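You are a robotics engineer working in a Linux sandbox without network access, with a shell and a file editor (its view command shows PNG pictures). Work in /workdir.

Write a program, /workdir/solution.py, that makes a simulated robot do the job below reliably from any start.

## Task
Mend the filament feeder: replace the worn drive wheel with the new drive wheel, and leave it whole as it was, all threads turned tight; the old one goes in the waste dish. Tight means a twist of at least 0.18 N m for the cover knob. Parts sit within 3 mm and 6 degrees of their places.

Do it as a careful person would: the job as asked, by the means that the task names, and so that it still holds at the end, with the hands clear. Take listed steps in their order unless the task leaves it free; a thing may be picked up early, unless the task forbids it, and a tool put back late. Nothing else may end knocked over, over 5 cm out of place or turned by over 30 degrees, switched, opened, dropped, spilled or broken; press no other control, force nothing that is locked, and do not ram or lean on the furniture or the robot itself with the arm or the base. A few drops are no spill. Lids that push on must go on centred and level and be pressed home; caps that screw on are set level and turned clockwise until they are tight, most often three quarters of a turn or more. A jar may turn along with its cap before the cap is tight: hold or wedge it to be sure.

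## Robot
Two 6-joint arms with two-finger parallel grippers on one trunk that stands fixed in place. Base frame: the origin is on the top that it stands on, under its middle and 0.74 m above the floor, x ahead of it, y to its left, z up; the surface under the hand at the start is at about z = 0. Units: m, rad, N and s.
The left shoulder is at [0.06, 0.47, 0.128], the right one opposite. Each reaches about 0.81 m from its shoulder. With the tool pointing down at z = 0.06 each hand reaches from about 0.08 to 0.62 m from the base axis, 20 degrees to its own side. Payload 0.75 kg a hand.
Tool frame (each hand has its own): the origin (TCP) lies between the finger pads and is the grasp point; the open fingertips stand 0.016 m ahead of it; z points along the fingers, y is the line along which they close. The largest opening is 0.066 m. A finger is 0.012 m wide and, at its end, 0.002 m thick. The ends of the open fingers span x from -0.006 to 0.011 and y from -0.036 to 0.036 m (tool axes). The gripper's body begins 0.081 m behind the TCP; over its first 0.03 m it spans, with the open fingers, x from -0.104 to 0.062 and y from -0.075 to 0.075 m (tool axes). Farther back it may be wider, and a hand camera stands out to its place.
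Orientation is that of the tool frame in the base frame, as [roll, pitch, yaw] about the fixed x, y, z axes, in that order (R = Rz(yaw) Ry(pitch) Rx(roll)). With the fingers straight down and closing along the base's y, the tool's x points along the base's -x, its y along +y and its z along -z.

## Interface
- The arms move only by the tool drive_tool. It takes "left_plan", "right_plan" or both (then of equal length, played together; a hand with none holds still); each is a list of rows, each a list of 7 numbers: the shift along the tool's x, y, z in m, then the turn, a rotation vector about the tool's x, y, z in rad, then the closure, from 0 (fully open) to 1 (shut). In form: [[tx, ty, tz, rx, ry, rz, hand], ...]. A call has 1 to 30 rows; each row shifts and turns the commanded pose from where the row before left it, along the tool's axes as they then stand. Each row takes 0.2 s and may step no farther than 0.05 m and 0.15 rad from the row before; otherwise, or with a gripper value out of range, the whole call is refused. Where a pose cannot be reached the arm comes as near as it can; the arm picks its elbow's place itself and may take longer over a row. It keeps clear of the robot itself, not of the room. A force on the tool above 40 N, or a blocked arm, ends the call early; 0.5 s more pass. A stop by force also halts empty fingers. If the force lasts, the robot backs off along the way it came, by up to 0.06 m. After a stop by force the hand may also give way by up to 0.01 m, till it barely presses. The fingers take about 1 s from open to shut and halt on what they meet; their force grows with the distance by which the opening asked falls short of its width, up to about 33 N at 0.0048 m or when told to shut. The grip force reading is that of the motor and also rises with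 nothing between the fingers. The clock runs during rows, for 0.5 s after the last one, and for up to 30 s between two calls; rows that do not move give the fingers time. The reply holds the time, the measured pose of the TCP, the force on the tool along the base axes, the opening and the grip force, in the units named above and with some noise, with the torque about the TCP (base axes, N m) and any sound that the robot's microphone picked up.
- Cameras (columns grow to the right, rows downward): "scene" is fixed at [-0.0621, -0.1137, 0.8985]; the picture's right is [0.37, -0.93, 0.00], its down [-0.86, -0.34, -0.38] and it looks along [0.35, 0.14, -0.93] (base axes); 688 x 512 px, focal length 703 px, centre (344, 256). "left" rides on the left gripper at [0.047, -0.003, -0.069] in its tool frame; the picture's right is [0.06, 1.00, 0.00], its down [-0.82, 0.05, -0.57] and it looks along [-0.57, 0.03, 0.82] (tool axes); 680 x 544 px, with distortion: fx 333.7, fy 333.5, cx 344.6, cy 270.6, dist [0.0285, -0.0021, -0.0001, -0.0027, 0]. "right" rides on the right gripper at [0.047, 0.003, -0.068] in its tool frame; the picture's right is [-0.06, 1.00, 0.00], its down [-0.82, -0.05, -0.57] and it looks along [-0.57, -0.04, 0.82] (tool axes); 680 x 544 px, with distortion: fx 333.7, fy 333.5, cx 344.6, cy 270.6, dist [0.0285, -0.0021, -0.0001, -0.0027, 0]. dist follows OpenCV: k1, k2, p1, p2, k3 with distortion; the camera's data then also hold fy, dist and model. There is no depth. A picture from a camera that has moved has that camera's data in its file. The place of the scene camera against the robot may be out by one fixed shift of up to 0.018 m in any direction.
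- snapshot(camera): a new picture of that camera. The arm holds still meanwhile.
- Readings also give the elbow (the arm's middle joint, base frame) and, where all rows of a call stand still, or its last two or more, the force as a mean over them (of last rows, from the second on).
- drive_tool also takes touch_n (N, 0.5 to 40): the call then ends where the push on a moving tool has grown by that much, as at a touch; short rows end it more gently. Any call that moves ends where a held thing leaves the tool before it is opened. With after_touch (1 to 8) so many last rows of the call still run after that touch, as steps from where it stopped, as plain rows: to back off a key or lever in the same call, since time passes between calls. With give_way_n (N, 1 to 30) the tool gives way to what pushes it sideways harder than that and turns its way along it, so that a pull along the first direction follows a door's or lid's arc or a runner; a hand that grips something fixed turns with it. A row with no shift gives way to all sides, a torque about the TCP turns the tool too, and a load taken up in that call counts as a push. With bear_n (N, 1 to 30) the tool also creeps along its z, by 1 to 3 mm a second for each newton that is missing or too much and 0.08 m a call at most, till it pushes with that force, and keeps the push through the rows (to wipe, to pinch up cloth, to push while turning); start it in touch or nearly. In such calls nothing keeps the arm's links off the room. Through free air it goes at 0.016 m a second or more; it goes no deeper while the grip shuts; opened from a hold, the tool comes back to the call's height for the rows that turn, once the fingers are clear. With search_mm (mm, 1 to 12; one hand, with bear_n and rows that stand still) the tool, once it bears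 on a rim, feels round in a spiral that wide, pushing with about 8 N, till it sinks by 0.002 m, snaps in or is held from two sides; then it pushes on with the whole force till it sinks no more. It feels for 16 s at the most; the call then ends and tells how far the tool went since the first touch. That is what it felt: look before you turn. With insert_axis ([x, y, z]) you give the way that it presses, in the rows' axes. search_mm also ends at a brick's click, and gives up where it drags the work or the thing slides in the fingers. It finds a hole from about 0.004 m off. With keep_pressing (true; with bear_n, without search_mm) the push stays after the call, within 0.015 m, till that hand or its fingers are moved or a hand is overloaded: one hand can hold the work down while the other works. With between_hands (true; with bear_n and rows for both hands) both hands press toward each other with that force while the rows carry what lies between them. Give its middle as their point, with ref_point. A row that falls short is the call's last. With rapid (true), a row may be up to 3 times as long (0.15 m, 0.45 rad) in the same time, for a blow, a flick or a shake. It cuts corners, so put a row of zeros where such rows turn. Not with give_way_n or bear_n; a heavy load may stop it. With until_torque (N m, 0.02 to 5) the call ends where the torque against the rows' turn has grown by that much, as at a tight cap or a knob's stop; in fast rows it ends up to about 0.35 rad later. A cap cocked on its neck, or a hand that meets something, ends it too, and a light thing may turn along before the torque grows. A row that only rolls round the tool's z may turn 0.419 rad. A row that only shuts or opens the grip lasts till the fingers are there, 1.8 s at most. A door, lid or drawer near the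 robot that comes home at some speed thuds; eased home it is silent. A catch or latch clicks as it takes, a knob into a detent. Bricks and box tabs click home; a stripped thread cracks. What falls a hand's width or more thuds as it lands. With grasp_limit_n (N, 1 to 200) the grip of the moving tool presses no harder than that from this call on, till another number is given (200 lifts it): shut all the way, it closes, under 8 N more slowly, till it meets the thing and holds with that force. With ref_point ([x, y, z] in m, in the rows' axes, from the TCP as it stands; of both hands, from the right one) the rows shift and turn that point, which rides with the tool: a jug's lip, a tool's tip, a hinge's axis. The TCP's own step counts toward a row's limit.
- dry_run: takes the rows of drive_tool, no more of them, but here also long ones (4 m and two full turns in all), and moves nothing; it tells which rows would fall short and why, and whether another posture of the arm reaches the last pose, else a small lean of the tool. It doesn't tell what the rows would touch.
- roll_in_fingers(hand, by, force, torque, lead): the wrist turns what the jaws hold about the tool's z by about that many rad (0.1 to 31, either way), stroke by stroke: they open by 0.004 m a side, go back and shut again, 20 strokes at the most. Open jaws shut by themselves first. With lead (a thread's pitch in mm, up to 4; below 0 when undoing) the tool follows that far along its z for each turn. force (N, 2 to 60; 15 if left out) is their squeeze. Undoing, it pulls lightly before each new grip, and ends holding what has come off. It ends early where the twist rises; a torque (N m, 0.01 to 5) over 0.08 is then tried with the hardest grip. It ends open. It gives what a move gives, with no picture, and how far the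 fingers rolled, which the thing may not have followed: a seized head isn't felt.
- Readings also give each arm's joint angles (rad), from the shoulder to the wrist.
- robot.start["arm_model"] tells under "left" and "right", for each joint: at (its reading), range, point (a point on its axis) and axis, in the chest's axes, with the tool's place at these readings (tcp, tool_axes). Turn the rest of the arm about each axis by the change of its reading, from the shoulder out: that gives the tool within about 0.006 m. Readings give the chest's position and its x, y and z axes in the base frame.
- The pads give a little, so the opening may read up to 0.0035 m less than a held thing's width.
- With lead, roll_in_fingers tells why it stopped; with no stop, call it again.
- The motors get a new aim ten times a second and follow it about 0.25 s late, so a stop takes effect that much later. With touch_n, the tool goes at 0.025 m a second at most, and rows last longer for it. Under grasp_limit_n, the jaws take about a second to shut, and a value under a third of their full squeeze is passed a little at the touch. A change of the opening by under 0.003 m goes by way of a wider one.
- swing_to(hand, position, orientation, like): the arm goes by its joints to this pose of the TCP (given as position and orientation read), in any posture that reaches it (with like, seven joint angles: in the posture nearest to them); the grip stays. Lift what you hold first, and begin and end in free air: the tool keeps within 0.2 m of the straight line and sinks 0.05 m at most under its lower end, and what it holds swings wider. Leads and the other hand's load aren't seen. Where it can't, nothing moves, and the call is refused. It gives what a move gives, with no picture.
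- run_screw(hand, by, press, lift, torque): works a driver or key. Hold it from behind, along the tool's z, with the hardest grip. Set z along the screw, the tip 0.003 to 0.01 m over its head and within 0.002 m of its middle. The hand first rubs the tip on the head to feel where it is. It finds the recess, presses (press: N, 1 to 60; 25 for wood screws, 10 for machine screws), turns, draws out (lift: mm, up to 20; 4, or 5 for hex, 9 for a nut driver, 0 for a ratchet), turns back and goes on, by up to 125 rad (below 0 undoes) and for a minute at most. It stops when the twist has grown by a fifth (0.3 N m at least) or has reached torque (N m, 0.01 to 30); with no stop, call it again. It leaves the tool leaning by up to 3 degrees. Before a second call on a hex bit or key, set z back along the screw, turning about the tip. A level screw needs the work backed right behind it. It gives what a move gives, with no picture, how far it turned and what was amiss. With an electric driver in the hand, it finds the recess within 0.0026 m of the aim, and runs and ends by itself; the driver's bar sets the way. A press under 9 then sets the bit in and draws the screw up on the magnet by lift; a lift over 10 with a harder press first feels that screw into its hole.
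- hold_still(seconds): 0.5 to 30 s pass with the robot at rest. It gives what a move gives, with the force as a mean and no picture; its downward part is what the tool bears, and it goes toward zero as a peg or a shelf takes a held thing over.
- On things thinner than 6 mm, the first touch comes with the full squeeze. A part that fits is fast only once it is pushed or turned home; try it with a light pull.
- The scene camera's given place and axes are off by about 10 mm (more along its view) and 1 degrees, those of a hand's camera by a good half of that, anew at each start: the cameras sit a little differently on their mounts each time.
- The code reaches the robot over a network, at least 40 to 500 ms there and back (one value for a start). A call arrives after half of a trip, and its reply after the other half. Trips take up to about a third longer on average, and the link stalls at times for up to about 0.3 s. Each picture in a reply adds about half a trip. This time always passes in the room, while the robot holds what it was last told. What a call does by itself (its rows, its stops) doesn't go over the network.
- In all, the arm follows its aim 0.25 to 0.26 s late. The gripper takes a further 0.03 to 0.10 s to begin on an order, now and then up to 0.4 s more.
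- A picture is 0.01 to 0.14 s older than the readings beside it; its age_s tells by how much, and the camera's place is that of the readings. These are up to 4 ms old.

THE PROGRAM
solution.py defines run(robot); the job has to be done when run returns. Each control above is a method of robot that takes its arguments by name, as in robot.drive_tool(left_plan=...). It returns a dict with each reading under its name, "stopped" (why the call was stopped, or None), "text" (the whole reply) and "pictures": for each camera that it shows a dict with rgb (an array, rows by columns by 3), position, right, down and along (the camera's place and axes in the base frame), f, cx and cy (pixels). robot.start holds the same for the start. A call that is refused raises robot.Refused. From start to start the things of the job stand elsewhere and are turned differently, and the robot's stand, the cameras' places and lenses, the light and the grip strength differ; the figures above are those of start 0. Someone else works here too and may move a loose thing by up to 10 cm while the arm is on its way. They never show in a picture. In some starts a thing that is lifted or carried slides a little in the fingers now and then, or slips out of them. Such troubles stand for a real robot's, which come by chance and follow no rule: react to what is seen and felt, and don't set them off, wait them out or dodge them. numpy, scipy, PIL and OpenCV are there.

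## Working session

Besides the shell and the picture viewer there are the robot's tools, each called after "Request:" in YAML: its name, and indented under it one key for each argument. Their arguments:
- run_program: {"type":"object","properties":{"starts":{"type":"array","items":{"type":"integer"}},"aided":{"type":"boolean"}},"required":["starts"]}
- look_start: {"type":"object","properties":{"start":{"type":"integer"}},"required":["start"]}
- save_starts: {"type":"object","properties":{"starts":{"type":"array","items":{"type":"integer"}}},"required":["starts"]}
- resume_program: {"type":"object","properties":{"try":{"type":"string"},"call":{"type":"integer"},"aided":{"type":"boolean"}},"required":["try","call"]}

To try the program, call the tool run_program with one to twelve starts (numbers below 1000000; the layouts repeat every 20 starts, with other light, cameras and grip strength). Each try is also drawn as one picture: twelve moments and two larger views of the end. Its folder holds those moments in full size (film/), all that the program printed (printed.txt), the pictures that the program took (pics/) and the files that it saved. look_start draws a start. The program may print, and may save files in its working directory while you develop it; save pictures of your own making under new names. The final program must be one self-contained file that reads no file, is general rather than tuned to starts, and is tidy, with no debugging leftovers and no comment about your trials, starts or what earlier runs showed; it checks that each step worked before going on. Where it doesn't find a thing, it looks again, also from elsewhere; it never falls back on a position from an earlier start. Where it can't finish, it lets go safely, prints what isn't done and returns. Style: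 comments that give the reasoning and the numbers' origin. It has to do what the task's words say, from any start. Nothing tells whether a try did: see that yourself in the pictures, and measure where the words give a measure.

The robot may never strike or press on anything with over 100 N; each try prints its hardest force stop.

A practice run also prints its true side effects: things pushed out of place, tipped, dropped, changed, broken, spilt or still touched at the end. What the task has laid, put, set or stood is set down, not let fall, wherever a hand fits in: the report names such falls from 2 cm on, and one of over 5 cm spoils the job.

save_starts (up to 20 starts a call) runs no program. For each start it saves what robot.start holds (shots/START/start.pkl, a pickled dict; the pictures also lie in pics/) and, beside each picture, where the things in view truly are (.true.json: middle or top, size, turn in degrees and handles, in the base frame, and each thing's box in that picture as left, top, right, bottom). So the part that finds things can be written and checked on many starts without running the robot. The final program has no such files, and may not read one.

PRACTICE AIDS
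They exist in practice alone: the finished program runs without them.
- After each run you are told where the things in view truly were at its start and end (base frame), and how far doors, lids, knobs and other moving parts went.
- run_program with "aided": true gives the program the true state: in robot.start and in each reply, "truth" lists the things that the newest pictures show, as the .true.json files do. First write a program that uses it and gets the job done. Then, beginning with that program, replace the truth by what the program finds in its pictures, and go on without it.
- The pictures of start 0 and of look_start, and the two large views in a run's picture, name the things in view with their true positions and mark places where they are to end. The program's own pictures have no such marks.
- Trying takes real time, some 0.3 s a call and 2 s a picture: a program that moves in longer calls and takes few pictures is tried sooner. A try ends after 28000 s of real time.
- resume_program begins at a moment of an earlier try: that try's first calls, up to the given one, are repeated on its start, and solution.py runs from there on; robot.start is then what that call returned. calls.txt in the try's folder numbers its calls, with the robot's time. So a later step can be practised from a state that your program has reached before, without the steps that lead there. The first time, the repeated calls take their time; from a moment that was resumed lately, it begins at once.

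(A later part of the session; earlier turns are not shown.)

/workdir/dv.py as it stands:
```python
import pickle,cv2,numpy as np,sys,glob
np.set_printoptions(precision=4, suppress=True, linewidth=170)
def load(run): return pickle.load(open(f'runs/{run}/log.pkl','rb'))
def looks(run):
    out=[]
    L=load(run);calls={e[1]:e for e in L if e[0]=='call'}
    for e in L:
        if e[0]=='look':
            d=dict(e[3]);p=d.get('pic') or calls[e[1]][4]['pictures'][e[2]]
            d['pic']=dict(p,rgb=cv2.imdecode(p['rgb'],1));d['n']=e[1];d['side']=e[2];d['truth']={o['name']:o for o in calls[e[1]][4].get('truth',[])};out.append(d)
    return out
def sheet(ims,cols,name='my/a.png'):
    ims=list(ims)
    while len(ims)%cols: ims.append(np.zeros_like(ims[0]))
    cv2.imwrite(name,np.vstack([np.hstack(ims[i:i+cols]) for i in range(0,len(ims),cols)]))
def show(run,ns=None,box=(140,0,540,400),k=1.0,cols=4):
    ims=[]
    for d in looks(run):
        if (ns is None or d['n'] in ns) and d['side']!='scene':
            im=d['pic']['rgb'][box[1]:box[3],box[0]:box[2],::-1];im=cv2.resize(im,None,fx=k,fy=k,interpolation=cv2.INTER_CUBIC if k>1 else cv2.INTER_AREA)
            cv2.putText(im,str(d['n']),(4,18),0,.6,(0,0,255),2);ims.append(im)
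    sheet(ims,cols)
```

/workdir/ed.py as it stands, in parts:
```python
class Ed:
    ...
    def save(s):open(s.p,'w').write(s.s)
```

```bash
cd /workdir && cat src/b_arm.py
```

```text
# ------------------------------------------------------------------ the hands

OPENING = 0.066             # widest opening
TIP = 0.016                 # the fingertips stand this far ahead of the TCP
WRIST = 2.85                # the roll joint ends at 3.05 rad
JOINTS = [0, 1, 3, 4, 5, 6]  # the third of the seven joint readings is a dummy
# By how much (rad) each joint trails its command through friction; measured with small steps.
DEAD_BAND = np.array([0.0025, 0.019, 0.006, 0.002, 0.003, 0.0025])
# Steps (rad) below which a joint is left alone. The wrist's joints move in jerks of 0.006 rad,
# over a millimetre at the fingertips, so fine work lets the hand lean rather than use them.
LEAST_STEP = np.array([0.0005, 0.003, 0.001, 0.006, 0.006, 0.006])
LEAST_FINE_STEP = np.array([0.0005, 0.003, 0.001, 0.025, 0.025, 0.008])


def finger_edges():
    """Outline of the open fingers' ends in the tool's frame, measured in hand pictures."""
    edges = []
    for side in (-1, 1):
        near, far = np.array([0.00855, side * 0.033, TIP]), np.array([-0.0016, side * 0.033, TIP])
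        back = near + [0, side * 0.00125, 0]
        outer, inner = np.array([0.244, side * 0.2885, -1]), np.array([-0.177, 0, -1])
        for a, b, step in ((back + 0.013 * outer, back + 0.002 * outer, 0.0007),
                           (0.85 * near + 0.15 * far, 0.15 * near + 0.85 * far, 0.0006),
                           (far + 0.003 * inner, far + 0.022 * inner, 0.0012)):
            edges.append(line(a, b, step) if side < 0 else line(b, a, step))
    return np.vstack(edges)


def finger_corners(width, side):
    """The corners of a wedge that holds one finger, in the tool's frame."""
    return np.array([(x, side * (width / 2 + y), TIP - back)
                     for back, xs, thick in ((0, (-0.0018, 0.0087), 0.0015), (0.07, (-0.015, 0.027), 0.024))
                     for x in xs for y in (0, thick)])


class Arm:
    """One arm. Its poses are true ones: the readings, corrected by what the camera has shown."""

    def __init__(self, robot, side):
        self.robot, self.side = robot, side
        model = robot.start["arm_model"][side]
        chest = np.array(robot.start["chest position"])
        self.home = np.array(model["at"])[JOINTS]
        self.pivots = np.array(model["point"])[JOINTS] + chest
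        self.axes = np.array(model["axis"])[JOINTS]
        self.axes /= norm(self.axes, axis=1)[:, None]
        self.home_tool = frame(Rotation.from_matrix(np.array(model["tool_axes"]).T).as_matrix(),
                               model["tcp"] + chest)
        self.shoulder, self.wrist = self.pivots[1], apply(inv(self.home_tool), self.pivots[4])
        self.slack = np.zeros(6)      # command minus reading, joint by joint
        self.error = np.zeros(6)      # true minus read pose, in axes that swing with the arm
        self.closure = 0.0
        self.note(robot.start)
        self.stated_mount = inv(self.reading) @ View(robot.start["pictures"][side]).pose
        self.mount = self.stated_mount

    # ---- kinematics

    def forward(self, q):
        """Tool pose and Jacobian at these joint angles."""
        T, axes, pivots = np.eye(4), [], []
        for axis, pivot, angle in zip(self.axes, self.pivots, q - self.home):
            axes.append(T[:3, :3] @ axis)
            pivots.append(apply(T, pivot))
            R = turn(axis * angle)
            T = T @ frame(R, pivot - R @ pivot)
        T = T @ self.home_tool
        return T, np.c_[np.cross(axes, T[:3, 3] - np.array(pivots)), axes].T

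    @staticmethod
    def gap(T, goal):
        return np.r_[goal[:3, 3] - T[:3, 3], rotvec(goal[:3, :3] @ T[:3, :3].T)]

    def inverse(self, goal, q):
        for _ in range(30):
            T, J = self.forward(q)
            gap = self.gap(T, goal)
            if norm(gap) < 1e-6:
                return q
            step = np.linalg.solve(J.T @ J + 1e-6 * np.eye(6), J.T @ gap)
            q = q + step * min(1, 0.3 / norm(step))
        raise Trouble(f"a place is beyond the {self.side} arm's reach")

    def bearing(self, point):
        return np.arctan2(point[1] - self.shoulder[1], point[0] - self.shoulder[0])

    def wrist_at(self, T):
        """About where the wrist's roll joint stands at this pose."""
        return wrap(self.bearing(T[:3, 3]) - heading_of(T))

    def strain(self, T):
        """How much a pose asks of the wrist; over 1 is too much.

        A lean adds to its roll, and one with the fingers pointing back at the shoulder bends it far.
        """
        outward = T[:3, 2] @ yaw_turn(self.bearing(T[:3, 3]))[:, 0]
        return (abs(self.wrist_at(T)) + tilt_of(T)) / WRIST + max(0, -outward) / 0.7

    def span(self, point):
        return norm(np.asarray(point)[:2] - self.shoulder[:2])

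    def overreach(self, T):
        """By how much a pose is too far out. Upper arm and forearm span 0.597 m with the elbow still bent."""
        wrist = apply(self.corrected(T, -1), self.wrist) - self.shoulder
        return max(0.0, norm(wrist[:2]) - np.sqrt(0.597 ** 2 - wrist[2] ** 2))

    def within_reach(self, T, leeway=0.0):
        return shift(*yaw_turn(self.bearing(T[:3, 3])) @ [min(0, leeway - self.overreach(T)), 0, 0]) @ T

    def leant_out(self, T):
        """The fingertips get up to 3 cm farther out if the hand leans."""
        angle = min(0.15, self.overreach(T) / (norm(self.wrist) + TIP))
        return tipped(T, turn(yaw_turn(self.bearing(T[:3, 3])) @ [0, -angle, 0]), apply(T, (0, 0, TIP)))

    def corrected(self, T, sign):
        swing = yaw_turn(self.bearing(T[:3, 3]))
        return frame(turn(sign * swing @ self.error[3:]) @ T[:3, :3], T[:3, 3] + sign * swing @ self.error[:3])

    @property
    def pose(self):
        return self.corrected(self.reading, 1)

    def level_by(self, T):
        """Learn the readings' error in height and lean from a thing that stands on the table.

        T is the pose of the thing's foot in the camera's frame.
        """
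        up = (self.reading @ self.mount @ T)[:3, 2]
        self.error[3:] = np.cross(up, [0, 0, 1]) @ yaw_turn(self.bearing(self.reading[:3, 3]))
        self.error[2] -= (self.camera @ T)[2, 3]

    # ---- talking to the robot

    def note(self, reply):
        self.reply = reply
        R = Rotation.from_euler("xyz", reply[self.side + "_orientation"]).as_matrix()
        self.reading = frame(R, reply[self.side + "_position"])
        self.q = self.inverse(self.reading, np.array(reply[self.side + "_joint angles"])[JOINTS])
        self.width = reply[self.side + "_gripper_width"]
        self.upthrust = reply[self.side + "_force"][2]

    def call(self, control, **arguments):
        """Use one of the robot's controls; tell whether it ran to its end."""
        try:
            self.note(control(**arguments))
        except self.robot.Refused as refusal:
            raise Trouble(f"a move was refused: {refusal}") from refusal
        return not self.reply["stopped"]

    def drive(self, rows, **options):
        return self.call(self.robot.drive_tool, **{self.side + "_plan": rows}, **options)

    def send(self, commands):
        """Command these joint angles in turn; rows are steps from the last commanded pose."""
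        last, rows = self.forward(self.q + self.slack)[0], []
        for command in commands:
            T = self.forward(command)[0]
            step = inv(last) @ T
            x = np.r_[step[:3, 3], rotvec(step[:3, :3])]
            n = int(max(norm(x[:3]) / 0.045, norm(x[3:]) / 0.14)) + 1
            rows += [[*map(float, x / n), self.closure]] * n
            last = T
        rows.append([0.0] * 6 + [self.closure])
        for first in range(0, len(rows), 30):
            if not self.drive(rows[first:first + 30]):
                self.slack = np.zeros(6)
                raise Trouble(f"the {self.side} arm stopped: {self.reply['stopped']}")
        self.slack = commands[-1] - self.q

    def between(self, start, goal, step=0.025):
        """Poses on the straight way, drawn in where a lean would put them out of reach.

        The wrist has no half turn to spare, so it may go the long way round.
        """
        yaw = np.diff([self.bearing(T[:3, 3]) - self.wrist_at(T) for T in (start, goal)])[0]
        way, lean = goal[:3, 3] - start[:3, 3], rotvec(yaw_turn(-yaw) @ goal[:3, :3] @ start[:3, :3].T)
        n = int(max(norm(way) / step, (abs(yaw) + norm(lean)) / 0.12)) + 1
        poses = [frame(yaw_turn(share * yaw) @ turn(share * lean) @ start[:3, :3], start[:3, 3] + share * way)
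                 for share in np.arange(1, n + 1) / n]
        return [self.within_reach(T, max(self.overreach(start), self.overreach(goal))) for T in poses]

    def move(self, goal, step=0.025, least=LEAST_STEP, touching=False):
        """Go straight to a true pose, each joint being led by its dead band."""
        poses = [self.corrected(T, -1) for T in self.between(self.pose, self.leant_out(goal), step)]
        before, q, commands = self.q, self.q, []
        for T in poses:
            change = self.inverse(T, q) - q
            if len(poses) == 1:
                change = self.clean_step(change, least)
            lead = np.sign(change) * (np.abs(change) * len(poses) > 0.0005)
            q = q + change
            commands.append(q + lead * DEAD_BAND)
        self.send(commands)
        # In free air a joint trails by its dead band at the most, and by just that if it slid.
        # Counting so makes the next command reach farther for a joint that fell short.
        if not touching:
            slid = lead * (self.q - before) > 0.004
            self.slack = np.where(slid, lead * DEAD_BAND, self.slack.clip(-DEAD_BAND, DEAD_BAND))

    def clean_step(self, change, least):
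        """Let the other joints make up for steps too small to take, favouring the fingertips' sideways place."""
        T, J = self.forward(self.q)
        J[:3] += np.cross(J[3:].T, TIP * T[:3, 2]).T
        weighted = J / np.array([0.3, 0.3, 1, 10, 10, 10])[:, None]
        wanted, free = weighted @ change, np.ones(6, bool)
        while np.any(small := free & (np.abs(change) < least)):
            free[3 + np.flatnonzero(small[3:]) if small[3:].any() else small] = False    # the wrist's first
            change = np.zeros(6)
            if free.any():
                change[free] = np.linalg.lstsq(weighted[:, free], wanted, rcond=None)[0]
        return change

    def lower(self, depth, step=0.0025):
        """Go straight down by up to `depth`, and tell whether something stopped the tool.

        Far out the arm is soft and a touch shows as a stall. Near the shoulder it is stiff and
        the force tells sooner: friction alone stays under 6 N in such steps.
        """
        top, down, sunk = self.pose, 0.0, 0.0
        while sunk < depth:
            down, before = max(down, sunk) + step, sunk
            self.move(shift(z=-down) @ top, least=LEAST_FINE_STEP, touching=True)
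            sunk = top[2, 3] - self.pose[2, 3]
            if sunk - before < step / 2 and self.upthrust > 12 or sunk - before < step / 3 and down - sunk > 0.005:
                return True
        return False

    def press(self, share):
        """Push down with this share of some 15 N, for which the aim lies 8 mm and the dead bands lower.

        Far out the shoulder rises on the way down, so the joints are led by their levers, not by their steps.
        """
        step = self.inverse(shift(z=-0.008) @ self.reading, self.q) - self.q
        levers = self.forward(self.q)[1][2]
        self.send([self.q + share * (step - DEAD_BAND * np.sign(levers) * (np.abs(levers) > 0.1))])

    def bear(self, **options):
        """Press down with 8 N for a few seconds, and tell how far the tool sank."""
        top = self.pose[2, 3]
        ran_out = self.drive([[0.0] * 6 + [self.closure]] * 10, bear_n=8, **options)
        self.slack = np.zeros(6)
        if ran_out:     # only a stop takes the push back; left in the command, it makes the hand jump on letting go
            position, orientation, like = (self.reply[f"{self.side}_{reading}"]
                                           for reading in ("position", "orientation", "joint angles"))
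            self.call(self.robot.swing_to, hand=self.side, position=position, orientation=orientation, like=like)
        return top - self.pose[2, 3]

    def settle(self, goal):
        """Correct the pose by the readings, as far as the joints' stiction allows.

        The height comes last: far out, a step toward the shoulder may upset it by three times as much.
        """
        for _ in range(3):
            gap = self.gap(self.pose, goal)
            if norm(gap[:2]) > 0.0012 or norm(gap[3:]) > 0.04:
                self.move(goal)
        for _ in range(3):
            if abs(rise := goal[2, 3] - self.pose[2, 3]) > 0.0025:
                self.move(shift(z=rise) @ self.pose)

    def grip(self, opening):
        """Set the fingers to this opening; 0 shuts them on whatever they meet."""
        self.closure = float(np.clip(1 - opening / OPENING, 0, 1))
        command = self.q + self.slack
        self.drive([[0.0] * 6 + [self.closure]] * 2)
        self.slack = command - self.q
        return self.width

    def release(self, opening):
        """Open, and stop pushing at the same time: else the hand would sink, or lift what it still holds."""
        self.closure = float(np.clip(1 - opening / OPENING, 0, 1))
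        self.send([self.q])

    def roll(self, angle, pace=0.4, **options):
        """Turn the wrist alone; a positive angle is clockwise seen from above."""
        n = int(abs(angle) / pace) + 1
        command = self.q + self.slack
        rows = [[0.0] * 5 + [float(angle / n), self.closure]] * n + [[0.0] * 6 + [self.closure]]
        done = self.drive(rows, **options)
        self.slack = (command - self.q) * done
        self.slack[5] = 0
        return done

    def look(self):
        view = View(self.robot.snapshot(camera=self.side)["pictures"][self.side])
        view.pose = self.camera
        return view

    @property
    def camera(self):
        return self.pose @ self.mount

    def find_mount(self):
        """The camera sits some millimetres off its stated place: measure it on the open fingers.

        Returns its pose in the tool's frame, and the share of the fingers' edges that were found.
        """
        view, edges = self.look(), finger_edges()
        shade = np.log(view.img.mean(2) + 8)
        T = inv(self.stated_mount)
        across = edge_pixels(view, T, edges)[2]
        side, depth = np.arange(-0.018, 0.0181, 0.001), np.arange(-0.022, 0.0221, 0.002)
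        offsets = np.stack(np.meshgrid(side, side, depth), -1).reshape(-1, 3)
        best = []
        for chunk in np.array_split(offsets, 4):
            at = view.pixel(apply(T, edges[:, :3])[None] + chunk[:, None])
            best.append(np.clip(sample(shade, at + 4 * across) - sample(shade, at - 4 * across), -0.6, 0.6).mean(1))
        T = frame(None, offsets[np.concatenate(best).argmax()]) @ T
        T, share = fit_edges(view, T, lambda T: edges, (6, 4, 2), [0.02] * 3 + [0.003] * 3)
        return inv(T), share
```

```bash
cd /workdir && ls runs/056_start817 && cat runs/056_start817/printed.txt && head -c 1500 runs/056_start817/calls.txt && wc -l runs/056_start817/calls.txt; cat build.sh; cat rim_test.py
```

```text
calls.txt
film
film.png
pics
printed.txt
solution.py
Trouble: the right arm stopped: stopped in row 7 (right hand): the held thing left the tool; the commanded pose is now the measured one.
Trouble: the fingers missed the cover.
Trouble: the fingers missed the cover.
Trouble: the fingers missed the cover.
Trouble: the fingers missed the cover.
Trouble: the fingers missed the cover.
Giving up: the fingers missed the cover.
Not done: the cover is not on its seat; the knob is not on its seat; the knob has not been tightened.
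1 3.0 s drive_tool
2 4.1 s drive_tool
3 4.2 s snapshot
4 5.8 s drive_tool
5 7.7 s drive_tool
6 8.9 s drive_tool
7 8.9 s snapshot
8 10.5 s drive_tool
9 13.3 s drive_tool
10 14.4 s drive_tool
11 14.5 s snapshot
12 16.0 s drive_tool
13 17.4 s drive_tool
14 20.1 s drive_tool
15 21.3 s drive_tool
16 21.4 s snapshot
17 22.9 s drive_tool
18 24.3 s drive_tool
19 24.4 s snapshot
20 25.4 s drive_tool
21 25.5 s snapshot
22 28.8 s drive_tool
23 28.8 s snapshot
24 32.1 s drive_tool
25 35.3 s drive_tool
26 35.4 s snapshot
27 37.3 s drive_tool
28 37.4 s snapshot
29 43.5 s drive_tool
30 46.9 s drive_tool
31 47.0 s snapshot
32 50.0 s drive_tool
33 54.6 s drive_tool
34 55.9 s drive_tool
35 56.9 s drive_tool
36 56.9 s snapshot
37 58.5 s drive_tool
38 58.6 s snapshot
39 60.0 s drive_tool
40 60.1 s snapshot
41 61.7 s drive_tool
42 61.8 s snapshot
43 63.5 s drive_tool
44 64.9 s drive_tool
45 65.9 s drive_tool
46 69.2 s drive_tool
47 70.2 s drive_tool
48 71.2 s drive_tool
49 72.7 s drive_tool
50 72.8 s snapshot
51 74.3 s drive_tool
52 75.3 s drive_tool
53 76.3 s drive_tool
54 77.2 s drive_tool
55 78.4 s drive_tool
56 79.3 s drive_tool
57 88.7 s drive_tool
58 89.6 s drive_tool
59 92.0 s drive_tool
60 92.0 s snapshot
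61 93.6 s drive_tool
62 95.0 s drive_tool
63 95.9 s drive_tool
64 105.7 s drive_tool
65 106.6 s drive_tool
66 109.0 s drive_tool
67 109.1 s snapshot
68 111.0 s drive_tool
69 112.0 s drive_tool
70 118.9 s drive_tool
71 119.9 s drive_tool
72 122.3 s drive_tool
73 122.4 s snapshot
74 124.0 433 runs/056_start817/calls.txt
#!/bin/sh
# usage: build.sh [REPLAY tuple]
cat src/a_base.py src/b_arm.py src/c_things.py src/d_job.py > solution.py
echo "REPLAY=${1:-None}" >> solution.py
cat src/z_dev.py >> solution.py
python3 -m py_compile solution.py

_free=Job.free_spot
def _f(self,part,arms):
    s=_free(self,part,arms)
    if part is self.cover and not hasattr(self,'rimmed') and self.spares.pose is not None:
        import os
        self.rimmed=True;rng=np.random.default_rng(int.from_bytes(os.urandom(4),'big'))
        c=[apply(self.spares.pose,(x,y,0)) for x in(-.075,-.06,0,.06,.075) for y in(-.065,-.05,0,.05,.065) if (x or y)]
        c=[p for p in c if self.feeder.gap_to(p)>.075 and norm(p)>.17 and max(a.span(p) for a in arms)<REACH and (self.new.pose is None or norm((p-self.new.pose[:3,3])[:2])>.062) and self.knob.gap_to(p)>.06]
        if c: s=c[rng.integers(len(c))]*[1,1,0]
        print('RIM',len(c),s,apply(inv(self.spares.pose),s))
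    return s
Job.free_spot=_f
```

```bash
cd /workdir && cat src/z_dev.py; cat mock.py | head -120; ls runs/056_start817/pics | head -100 | tr '\n' ' '; cat runs/057_start0/solution.py | tail -50
```

```text
import pickle as _pk, os as _os, time as _time, copy as _copy
_run=run
def _pack(out):
    o=dict(out)
    if o.get('pictures'): o['pictures']={k:dict(p,rgb=cv2.imencode('.png',p['rgb'])[1]) for k,p in o['pictures'].items()}
    return o
def _unpack(out):
    o=dict(out)
    if o.get('pictures'): o['pictures']={k:dict(p,rgb=cv2.imdecode(p['rgb'],1)) for k,p in o['pictures'].items()}
    return o
_THINGS=('worn','new','cover','knob','feeder','waste','spares')
def _state(j):
    plain=lambda o,skip=():{k:_copy.deepcopy(v) for k,v in vars(o).items() if k not in skip and isinstance(v,(np.ndarray,float,int,str,bool,np.generic,type(None)))}
    return dict(arms=[plain(a) for a in j.arms],things={n:{k:v for k,v in plain(getattr(j,n)).items() if k in('pose','place')} for n in _THINGS},
                job=plain(j,('arm','held')),arm=j.arms.index(j.arm) if j.arm else None,table=dict(plain(j.table),img=j.table.img.astype(np.uint8)))
def _restore(j,st):
    for a,d in zip(j.arms,st['arms']): vars(a).update(d)
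    for n,d in st['things'].items(): vars(getattr(j,n)).update({k:FEEDER if isinstance(v,str) and v=='on the feeder' else v for k,v in d.items()})
    vars(j).update(st['job']);j.arm=None if st['arm'] is None else j.arms[st['arm']]
    j.table=View.__new__(View);vars(j.table).update(st['table']);j.table.img=j.table.img.astype(np.float32)
    p=([p for p in j.parts if p.place==HAND]+[j.new])[0];j.put(p,p.place)
class _Spy:
    def __init__(s,r):
        s.r=r;s.Refused=r.Refused;s.n=0;s.start=r.start
        if REPLAY:
            s.start=_unpack(_pk.load(open('/workdir/runs/%s/states.pkl'%REPLAY[0],'rb'))['start']);s.n=_N[0]=REPLAY[1]
        _LOG.append(('start',_pack(s.start)));_STATES['start']=_LOG[0][1]
    def __getattr__(s,k):
        def f(**kw):
            s.n+=1;_N[0]=s.n
            out=getattr(s.r,k)(**kw);_LOG.append(('call',s.n,k,kw,_pack(out)))
            for ln in out.get('text','').split('\n'):
                if ln and not ln.startswith(('left_','right_','time_s','chest','left joints','right joints','stops so far')) and k!='snapshot': print('   >',ln[:300])
            return out
        return f
_LOG=[];_N=[0];_STATES={}
_look=Arm.look
def _l(self):
    v=_look(self)
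    _LOG.append(('look',_N[0],self.side,dict(pose=self.pose,mount=self.mount,reading=self.reading,width=self.width)))
    return v
Arm.look=_l
_advance=Job.advance
def _a(self,part):
    _STATES[_N[0]]=_state(self);print("STEP",part.name,part.place)
    return _advance(self,part)
Job.advance=_a
_survey=Job.survey
def _s(self):
    if not REPLAY: return _survey(self)
    _restore(self,_pk.load(open('/workdir/runs/%s/states.pkl'%REPLAY[0],'rb'))[REPLAY[1]])
    for a in self.arms:
        if a.side+'_position' in self.robot.r.start: a.note(self.robot.r.start)
    if 'TEST' in globals(): TEST(self);raise SystemExit
Job.survey=_s
_print=print
_DEV=[]
def print(*a,**k):
    if not _DEV: _DEV.append(open('dev.txt','w',buffering=1))
    _print('[%d]'%_N[0],*a,file=_DEV[0])
    if a and isinstance(a[0],str) and not a[0].startswith((' ','STEP','mount','scene')): _print('[%d]'%_N[0],*a,**k)
def run(robot):
    np.set_printoptions(precision=2, suppress=True, linewidth=160)
    try: _run(_Spy(robot))
    finally: _pk.dump(_LOG,open('log.pkl','wb'));_pk.dump(_STATES,open('states.pkl','wb'))
"""Toy stand-in for the robot: dead bands, limits, stub perception, grasp/contact/thread book-keeping."""
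import pickle,json,glob,numpy as np
class Mock:
    class Refused(Exception): pass
    def __init__(s,start,ns):
        s.ns=ns;globals().update({k:v for k,v in ns.items() if not k.startswith('__') and k!='print'})
        s.start=pickle.load(open(f'/workdir/shots/{start}/start.pkl','rb'))
        T={o['name']:o for o in json.load(open(glob.glob(f'/workdir/shots/{start}/pics/*scene*.true.json')[0]))['things']}
        P=lambda n:standing((*T[n]['centre'][:2],T[n]['foot_top_z'][0]),np.radians(T[n]['yaw']))
        F=P('filament feeder')
        s.W=dict(feeder=F,worn=F@shift(z=.0603),new=P('new drive wheel'),cover=F@shift(z=.078),knob=F@shift(0,-.0204,.086),waste=P('waste dish'),spares=P('spares dish'))
        s.G=dict(worn=(.02,.0175,.0603),new=(.02,.0175,.0603),cover=(.0175,.0516,.078),knob=(.0215,.0254,.086))
        s.k={side:Arm(s,side) for side in('left','right')}
        s.q={k:a.q.copy() for k,a in s.k.items()};s.c={k:a.q.copy() for k,a in s.k.items()}
        s.T={k:a.reading.copy() for k,a in s.k.items()};s.w={k:.066 for k in s.k};s.t=0;s.n=0;s.trace=[]
        s.rng=np.random.default_rng(start);s.hold={};s.turns=6.;s.cam=None;s.events={};s.warn=[]
        v0=View.__init__
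        def vi(v,p):v0(v,p);v.cam=s.cam
        View.__init__=vi
        View.share_of=lambda v,hue,P:s.share_of(v,hue,P)
        ns['match']=s.match;ns['patches']=s.patches;Arm.find_mount=lambda a:(a.stated_mount,1.)
    def share_of(s,v,hue,P):
        if hue==RED: return 1.
        p=apply(v.cam@inv(v.pose),P.mean(0));n=min(s.G,key=lambda n:norm(apply(s.W[n],(0,0,.006))-p))
        return float(n in('new','knob'))
    def tool(s,k):return s.k[k].forward(s.q[k])[0]
    def match(s,view,Ts,shape,span,spread,least=0):
        return best_of(s.match1(view,T,shape,span) for T in Ts[:12])
    def match1(s,view,T,shape,span):
        C=view.cam;T0=T;T=inv(view.pose)@T;G=C@T;kind={'waste':len(shape)==1,'feeder':len(shape)>10,'cover':len(shape)==5,'knob':len(shape)==4,'worn':len(shape)==2,'new':len(shape)==2}
        for n in kind:
            if kind[n] and norm(s.W[n][:2,3]-G[:2,3])<span*1.4+.006 and abs(s.W[n][2,3]-G[2,3])<.015 and s.W[n][2,:3]@G[2,:3]>.9:
                W=s.W[n].copy()
                if n=='waste' and (inv(W)@G)[0,0]<0:W=W@standing((0,0,0),np.pi)
                if n in('worn','new'):W=W@standing((0,0,0),yaw_of(inv(W)@G))
                return view.pose@inv(C)@W@twist(s.rng.normal(size=6)*[1e-4,1e-4,2e-4,2e-3,2e-3,2e-3]),.9
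        return T0,.3
    def patches(s,view,hue,z,hidden=False):
        camera=view.pose;cam=view.cam
        L={RED:[('waste',.121,.101)],GREEN:[('spares',.121,.101)],TEAL:[('cover',.082,.053)],YELLOW:[('knob',.028,.026),('new',.02,.018)],ANY:[('worn',.02,.018),('new',.02,.018)]}[hue]
        out=[]
        for n,a,b in L:
            p=apply(inv(cam),s.W[n][:3,3])
            if p[2]>0 and np.all(np.abs(view.pixel(p)-view.centre)<view.centre) and view.clear[view.index(view.pixel(p))] or n in('cover','knob') and cam[2,3]>.5:
                q=apply(camera,p);out.append((standing((*q[:2]+s.rng.normal(size=2)*.001,0),yaw_of(s.W[n])+np.pi*s.rng.integers(2)),a,b))
        return out
    def reply(s,stopped=None):
        o=dict(stopped=stopped,text='',time_s=s.t)
        for k,a in s.k.items():
            T=s.tool(k);o[k+'_position']=T[:3,3].round(4).tolist();o[k+'_orientation']=Rotation.from_matrix(T[:3,:3]).as_euler('xyz').round(3).tolist()
            o[k+'_joint angles']=np.insert(s.q[k],2,0).tolist();o[k+'_gripper_width']=s.w[k];o[k+'_torque']=[0,0,0];o[k+'_force']=[0,0,0];o[k+'_grasp_force']=0
        return o
    def floor(s,n,p):
        l=apply(inv(s.W['feeder']),p)-([0,-.0204,0] if n=='knob' else 0)
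        if norm(l[:2])<.006:return s.G[n][2]+(max(0,6-s.turns)*.001 if n=='knob' else 0)
        if norm(l[:2])<.012:return .077 if n in('new','worn') else .0995
        for d,z in(('waste',.004),('spares',.006)):
            if np.all(np.abs(apply(inv(s.W[d]),p)[:2])<[.06,.05]):return z
        return 0
    def drive_tool(s,left_plan=None,right_plan=None,**kw):
        s.n+=1;n=0;stop=None
        for k,rows in(('left',left_plan),('right',right_plan)):
            if rows is None: continue
            a=s.k[k];assert 1<=len(rows)<=30;n=len(rows)
            lim=np.array(s.start['arm_model'][k]['range'])[JOINTS]
            for r in rows:
                r=np.array(r,float);assert np.linalg.norm(r[:3])<=.05 and 0<=r[6]<=1
                assert np.linalg.norm(r[3:6])<=(.419 if not r[:5].any() else .15),r
                s.T[k]=s.T[k]@twist(r[:6]);s.c[k]=a.inverse(s.T[k],s.c[k])
                if np.any(s.c[k]<lim[:,0]) or np.any(s.c[k]>lim[:,1]): s.warn.append(('joint limit',s.n,k,s.c[k].round(2)))
                band=DEAD_BAND*(1+.04*s.rng.normal(size=6))
                s.q[k]=np.clip(s.q[k],s.c[k]-band,s.c[k]+band);T=s.tool(k);want=.066*(1-r[6])
                if k in s.hold and want>s.w[k]:
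                    m,H=s.hold.pop(k);f=s.floor(m,s.W[m][:3,3])
                    if s.W[m][2,3]>f+.002:s.warn.append(('fell',s.n,m,s.W[m][2,3]-f))
                    s.W[m]=standing((*s.W[m][:2,3],f),yaw_of(s.W[m]))
                if k not in s.hold:
                    s.w[k]=want
                    for m,(h,w,_) in s.G.items():
                        if want<w and norm(apply(s.W[m],(0,0,h-.016))-apply(T,(0,0,.016)))<(.009 if m=='cover' else .005):s.hold[k]=(m,inv(T)@s.W[m]);s.w[k]=w
                else:
                    m,H=s.hold[k];p=(T@H)[:3,3];f=s.floor(m,p)
                    if m=='knob' and .085<f<.093 and (s.turns>0 or (p[2]<f+.001 and r[5]>.1 and not r[:5].any())):
                        s.turns=max(0,s.turns+r[5]/2/np.pi)
                        if s.turns>6:
                            s.turns=6
                            if 'until_torque' in kw and r[5]>0:stop='torque'
                        if s.turns>0 and p[2]>f+.003:s.warn.append(('feeder lifted by the knob',s.n))
                        s.W[m]=standing(apply(s.W['feeder'],(0,-.0204,s.floor(m,p))),yaw_of(T@H))
                        if r[5]:s.hold[k]=(m,inv(T)@s.W[m])
                    else:
                        if p[2]<f and s.W[m][2,3]>f-.003:s.q[k]=a.inverse(shift(z=f-p[2])@T,s.q[k])
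                        s.W[m]=s.tool(k)@H
                    e=s.events.get(('slip',m))
                    if e and p[2]>.1 and f==0:
                        del s.events['slip',m];s.hold.pop(k);s.w[k]=0;s.W[m]=e(s.W[m]);stop='it left the tool'
                s.trace.append((s.n,k,s.tool(k),s.w[k]))
                if stop:s.T[k]=s.tool(k);s.c[k]=s.q[k].copy();break
            for key in list(s.events):
                if key[0]=='move' and key[1] not in [h[0] for h in s.hold.values()] and s.W[key[1]][2,3]<.01 and .1<s.tool(k)[2,3] and norm(s.tool(k)[:2,3]-s.W[key[1]][:2,3])<.03:
                    D=s.events.pop(key)
                    for m in([key[1]]+[m for m in s.G if s.W[m][2,3]>.05 and key[1]=='feeder']):s.W[m]=shift(*D)@s.W[m]
        s.t+=.2*n+.8
        return s.reply(stop)
    def snapshot(s,camera):
        s.n+=1;s.t+=.4;p=s.start['pictures'][camera]
        s.cam=s.tool(camera)@s.k[camera].stated_mount if camera!='scene' else shift(.01,-.012)@View(p).pose
        return dict(pictures={camera:p},text='')
000_left.json 000_left.png 000_right.json 000_right.png 000_scene.json 000_scene.png 003_left.json 003_left.png 008_left.json 008_left.png 013_left.json 013_left.png 019_right.json 019_right.png 022_scene.json 022_scene.png 024_scene.json 024_scene.png 026_right.json 026_right.png 030_left.json 030_left.png 033_left.json 033_left.png 037_right.json 037_right.png 044_right.json 044_right.png 046_right.json 046_right.png 048_right.json 048_right.png 051_right.json 051_right.png 060_right.json 060_right.png 072_right.json 072_right.png 081_right.json 081_right.png 089_right.json 089_right.png 098_right.json 098_right.png 105_right.json 105_right.png 113_right.json 113_right.png 120_right.json 120_right.png 128_right.json 128_right.png 135_right.json 135_right.png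 143_right.json 143_right.png 150_right.json 150_right.png 158_right.json 158_right.png 166_right.json 166_right.png 173_right.json 173_right.png 180_right.json 180_right.png 182_right.json 182_right.png 185_right.json 185_right.png 186_scene.json 186_scene.png 190_right.json 190_right.png 202_right.json 202_right.png 207_right.json 207_right.png 209_right.json 209_right.png 211_right.json 211_right.png 216_right.json 216_right.png 218_right.json 218_right.png 220_right.json 220_right.png 221_scene.json 221_scene.png 225_right.json 225_right.png 237_right.json 237_right.png 242_right.json 242_right.png 244_right.json 244_right.png 246_right.json 246_right.png             except Trouble as trouble:
                self.failures += 1
                troubles.append(str(trouble))
                if troubles.count(str(trouble)) > 5:    # that often, it is no longer chance
                    raise
                print(f"Trouble: {trouble}.")
        raise Trouble("too many steps have failed")

    def leave(self):
        """End with empty hands, clear of the work."""
        with suppress(Trouble):
            self.free_hand()
            if self.held:
                self.put_aside(self.held, [self.arm])
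        with suppress(Trouble):
            self.park()

    def undone(self):
        goals = {self.worn: WASTE, self.new: FEEDER, self.cover: FEEDER, self.knob: FEEDER}
        items = [f"the {part.name} is not {goal}" for part, goal in goals.items() if part.place != goal]
        return items + ["the knob has not been tightened"] * (not self.tight)


def run(robot):
    job = Job(robot)
    try:
        job.mend()
    except Trouble as trouble:
        print(f"Giving up: {trouble}.")
    job.leave()
    print("Not done: " + "; ".join(job.undone()) + "." if job.undone() else "Done.")

def run(robot):
    import json
    J=Job(robot);a=J.arm=J.arms[1];J.feeder.pose=standing((.2,.05,0));c=J.cover;out=[];seen=set()
    a.move(hanging((.2,-.3,.16),.9))
    def dry(poses):
        last,rows=a.forward(a.q+a.slack)[0],[]
        for T in poses:
            st=inv(last)@T;rows.append([*map(float,st[:3,3]),*map(float,rotvec(st[:3,:3])),0.]);last=T
        return robot.dry_run(right_plan=rows)
    for bearing,span,yaw in [(90,.162,37),(90,.162,0),(90,.162,90),(90,.19,0),(45,.16,0),(45,.16,135),(90,.14,90),(90,.14,37),(120,.17,30),(0,.16,90)]:
        b=np.radians(bearing);pose=standing((*(a.shoulder[:2]+span*np.array([np.cos(b),np.sin(b)])),0),np.radians(yaw));line=[]
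        for h in(0,np.pi):
            for lean in(-45,-30,-15,0,15,30,45):
                T=c.grasp(pose,h,np.radians(lean));up=T@shift(z=-.04);top=shift(z=TRAVEL-up[2,3])@up
                way=a.between(a.pose,top,.05);r=dry(way[::-3][::-1]+[up,T]);t=r['text']
                if len(seen)<4 and t[:30] not in seen:seen.add(t[:30]);print({k:v for k,v in r.items() if k!='pictures'})
                out.append((bearing,span,yaw,float(h),lean,t,a.strain(T),T.tolist()))
    json.dump(out,open('dry.json','w'))
```

```bash
cd /workdir && sed -n '/^class Part/,$p' src/c_things.py; cat src/head.py
```

```text
class Part(Thing):
    """A part of the feeder.

    seat: its foot in the feeder's frame; free: the height from which it is clear of its pegs;
    holes: where those go through it; pinch: where the fingertips take it; lead: how far the hand
    stands off that place toward its camera; width: the opening read when it is held; opening:
    the one to come down round it with; turns: those at which it looks different; grips: the
    hand's headings, against the part, at which the pads lie well on it; headings: those, against
    the feeder, at which the fingers have room on its seat.
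    """

    def __init__(self, name, shape, size, hues, place, *,
                 seat, free, holes, pinch, lead=0, width, opening, turns, grips, headings):
        super().__init__(name, shape, size, hues)
        self.place = place
        self.seat, self.pinch, self.holes = (np.array(points) / 1000 for points in (seat, pinch, holes))
        self.free, self.lead, self.width, self.opening = np.array([free, lead, width, opening]) / 1000
        self.turns, self.grips, self.headings = (np.radians(angles) for angles in (turns, grips, headings))
        self.middle = np.array([*self.pinch[:2], self.size[2] / 2])
        self.outlines = np.array([self.size[:2], self.size[::2]])

    def flipped(self, T):
        """Each part looks the same upside down: the other pose that its picture allows."""
        return T @ frame(turn([0, np.pi, 0]), (0, 0, self.size[2]))

    def facing_up(self, T):
        return T if T[2, 2] > 0 else self.flipped(T)

    def postures(self, T):
        """Poses in which it leans, or lies on its side, where it would stand at T."""
        poses = []
        for tilt, ways in ((0.45, 8), (0.95, 8), (np.pi / 2, 16)):
            rise = self.size[1] / 2 * np.sin(tilt) + self.size[2] / 2 * (np.cos(tilt) - 1)
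            for way in np.arange(8) / ways * 2 * np.pi:
                lean = turn(yaw_turn(way) @ [tilt, 0, 0])
                poses += [shift(z=rise) @ tipped(pose, lean, apply(T, self.middle)) for pose in turned(T, self.turns)]
        return poses

    def grasp(self, pose, heading, lean=0.0):
        """The tool's pose that pinches it: as straight down as the closing line allows, then leant about that."""
        across = pose[:3, :3] @ hanging((0, 0, 0), heading)[:3, 1]
        ahead = np.cross(across, [0, 0, -1])
        ahead /= norm(ahead) + 1e-9
        R = np.c_[ahead, across, np.cross(ahead, across)] @ turn([0, lean, 0])
        # A leaning finger reaches lower by its corner, 6 mm off its middle line.
        middle = apply(pose, self.middle) + [0, 0, 0.006 * abs(np.sin(lean))]
        along = np.cross(self.facing_up(pose)[:3, 2], across)
        return frame(R, middle + self.lead * along) @ shift(z=self.middle[2] - self.pinch[2] - TIP)
"""Replace the worn drive wheel of a filament feeder.

The knob is unscrewed, the cover lifted off, the worn wheel put into the waste dish, the new one
slipped onto the shaft, and cover and knob go back on. One arm works at a time.

The arms' readings are out by more than the parts' play, so every approach is guided by the hand
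camera: edge models of the feeder and of the held part are fitted to the same picture. The program
keeps track of where each part is and chooses the next step from that, so a part that has been
moved or has slipped out of the fingers is looked for and taken up again.
"""
```

```bash
cd /workdir && cat runs/056_start816/printed.txt; cat runs/050_start720/printed.txt; cat pv.py; cat flips.py; grep -c snapshot runs/056_start816/calls.txt; ls runs/056_start816/pics/*.png | xargs -n1 basename | tr '\n' ' '; echo; ls runs/050_start720/pics/*.png | xargs -n1 basename | tr '\n' ' '
```

```text
Trouble: the right arm stopped: stopped in row 3 (right hand): the held thing left the tool; the commanded pose is now the measured one.
Done.
Trouble: the left arm stopped: stopped in row 10 (left hand): the held thing left the tool; the commanded pose is now the measured one.
Done.
"""pv.py RUN first last [crop] : sheet of the hand pictures of those calls (works without log.pkl)"""
import glob,os,json,sys
from PIL import Image, ImageDraw
run,a,b=sys.argv[1],int(sys.argv[2]),int(sys.argv[3])
box=eval(sys.argv[4]) if len(sys.argv)>4 else (0,0,680,544)
calls=[l.split() for l in open(f'runs/{run}/calls.txt')]
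snaps=[c for c in calls if c[3]=='snapshot']
pics=[p for p in sorted(glob.glob(f'runs/{run}/pics/*.png'),key=lambda p:int(os.path.basename(p).split('_')[0])) if not os.path.basename(p).startswith('000')]
sel=[(c,p) for c,p in zip(snaps[len(snaps)-len(pics):],pics) if a<=int(c[0])<=b]
W=450;H=int(W*(box[3]-box[1])/(box[2]-box[0]));n=min(4,len(sel))
im=Image.new('RGB',(W*n,H*((len(sel)+n-1)//n)))
for i,(c,p) in enumerate(sel):
    q=Image.open(p).crop(box).resize((W,H),Image.LANCZOS);ImageDraw.Draw(q).text((5,5),c[0],fill=(255,255,0));im.paste(q,((i%n)*W,(i//n)*H))
    print(c[0],c[1],os.path.basename(p),json.load(open(p[:-4]+'.json'))['position'])
im.save('my/a.png')
"""per run: moments where a thing's tilt class changes"""
import sys,glob,numpy as np
from dv import load
for r in sorted(sum((glob.glob('runs/'+a+'*') for a in sys.argv[1:]),[])):
    try: L=load(r[5:])
    except Exception as e: print(r,'no log');continue
    last={};out=[]
    for e in L:
        if e[0]!='call': continue
        for t in e[4].get('truth',[]) or []:
            n=t['name'];c=np.array(t.get('centre',[0,0,0]));ti=t.get('tilt',0)
            if n in last:
                c0,t0,k=last[n]
                if abs(ti-t0)>15 or (c0[2]-c[2]>0.012 and min(np.linalg.norm(np.array(e[4].get(s+'_position',[9,9,9]))-c) for s in('left','right'))>0.035): out.append(f"  {n} {k}->{e[1]} {c0}->{c} tilt {t0}->{ti}")
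            last[n]=(c,ti,e[1])
    print(r);print('\n'.join(out))
    del L
107
000_left.png 000_right.png 000_scene.png 004_left.png 010_right.png 014_scene.png 016_right.png 021_right.png 023_right.png 026_right.png 028_right.png 039_right.png 048_right.png 056_right.png 064_right.png 072_right.png 081_right.png 088_right.png 096_right.png 103_right.png 110_right.png 118_right.png 125_right.png 132_right.png 141_right.png 149_right.png 153_right.png 155_right.png 158_right.png 159_scene.png 163_right.png 174_right.png 180_right.png 182_right.png 184_right.png 188_right.png 190_right.png 192_right.png 194_scene.png 199_right.png 202_right.png 204_right.png 208_right.png 210_right.png 212_right.png 217_right.png 219_right.png 221_right.png 222_scene.png 225_right.png 228_right.png 240_right.png 244_left.png 249_left.png 251_left.png 253_left.png 259_left.png 261_left.png 263_left.png 265_left.png 276_left.png 279_left.png 285_right.png 290_right.png 292_right.png 294_right.png 297_scene.png 301_right.png 312_right.png 316_right.png 320_right.png 322_right.png 324_right.png 329_right.png 333_right.png 335_right.png 337_right.png 339_right.png 353_right.png 357_right.png 360_right.png 364_right.png 366_right.png 368_right.png 374_right.png 376_right.png 379_right.png 381_right.png 388_right.png 392_right.png 395_right.png 400_right.png 403_right.png 405_right.png 407_right.png 414_right.png 421_right.png 428_right.png 435_right.png 441_right.png 448_right.png 454_right.png 461_right.png 467_right.png 474_right.png 481_right.png 487_right.png 494_right.png 500_right.png 506_right.png 
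000_left.png 000_right.png 000_scene.png 003_left.png 010_right.png 014_right.png 020_right.png 023_scene.png 026_left.png 031_left.png 033_left.png 036_left.png 038_left.png 048_left.png 058_left.png 068_left.png 077_left.png 085_left.png 092_left.png 101_left.png 109_left.png 116_left.png 123_left.png 132_left.png 139_left.png 146_left.png 153_left.png 159_left.png 161_left.png 164_left.png 165_scene.png 169_left.png 181_left.png 186_left.png 188_left.png 191_left.png 195_left.png 197_left.png 199_left.png 200_scene.png 206_left.png 212_right.png 214_right.png 216_right.png 220_right.png 222_right.png 224_right.png 225_scene.png 228_right.png 231_right.png 244_right.png 249_left.png 254_left.png 256_left.png 258_left.png 265_left.png 267_left.png 269_left.png 271_left.png 273_left.png 285_left.png 288_left.png 292_left.png 296_left.png 299_left.png 301_left.png 304_scene.png 308_left.png 318_left.png 321_left.png 326_left.png 328_left.png 330_left.png 335_left.png 338_left.png 340_left.png 343_left.png 345_left.png 360_left.png 363_left.png 366_left.png 371_left.png 373_left.png 375_left.png 381_left.png 383_left.png 385_left.png 387_left.png 396_left.png 399_left.png 404_left.png 406_left.png 408_left.png 410_left.png 420_left.png 426_left.png 433_left.png 439_left.png 448_left.png 455_left.png 463_left.png 471_left.png 479_left.png 486_left.png 492_left.png 500_left.png 507_left.png 512_left.png 517_left.png 
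```

```bash
cd /workdir && python3 - <<'E'
from PIL import Image, ImageDraw
S=[('056_start816',['174_right','180_right','194_scene','312_right','324_right','329_right','333_right','339_right']),('050_start720',['181_left','186_left','200_scene','318_left','321_left','326_left','330_left','335_left'])]
im=Image.new('RGB',(450*4,360*4))
k=0
for r,ps in S:
    for p in ps:
        q=Image.open(f'runs/{r}/pics/{p}.png').convert('RGB').resize((450,360));ImageDraw.Draw(q).text((5,5),r[-3:]+' '+p,fill=(255,0,0));im.paste(q,((k%4)*450,(k//4)*360));k+=1
im.save('my/a.png')
E
```

```text
(no output)
```

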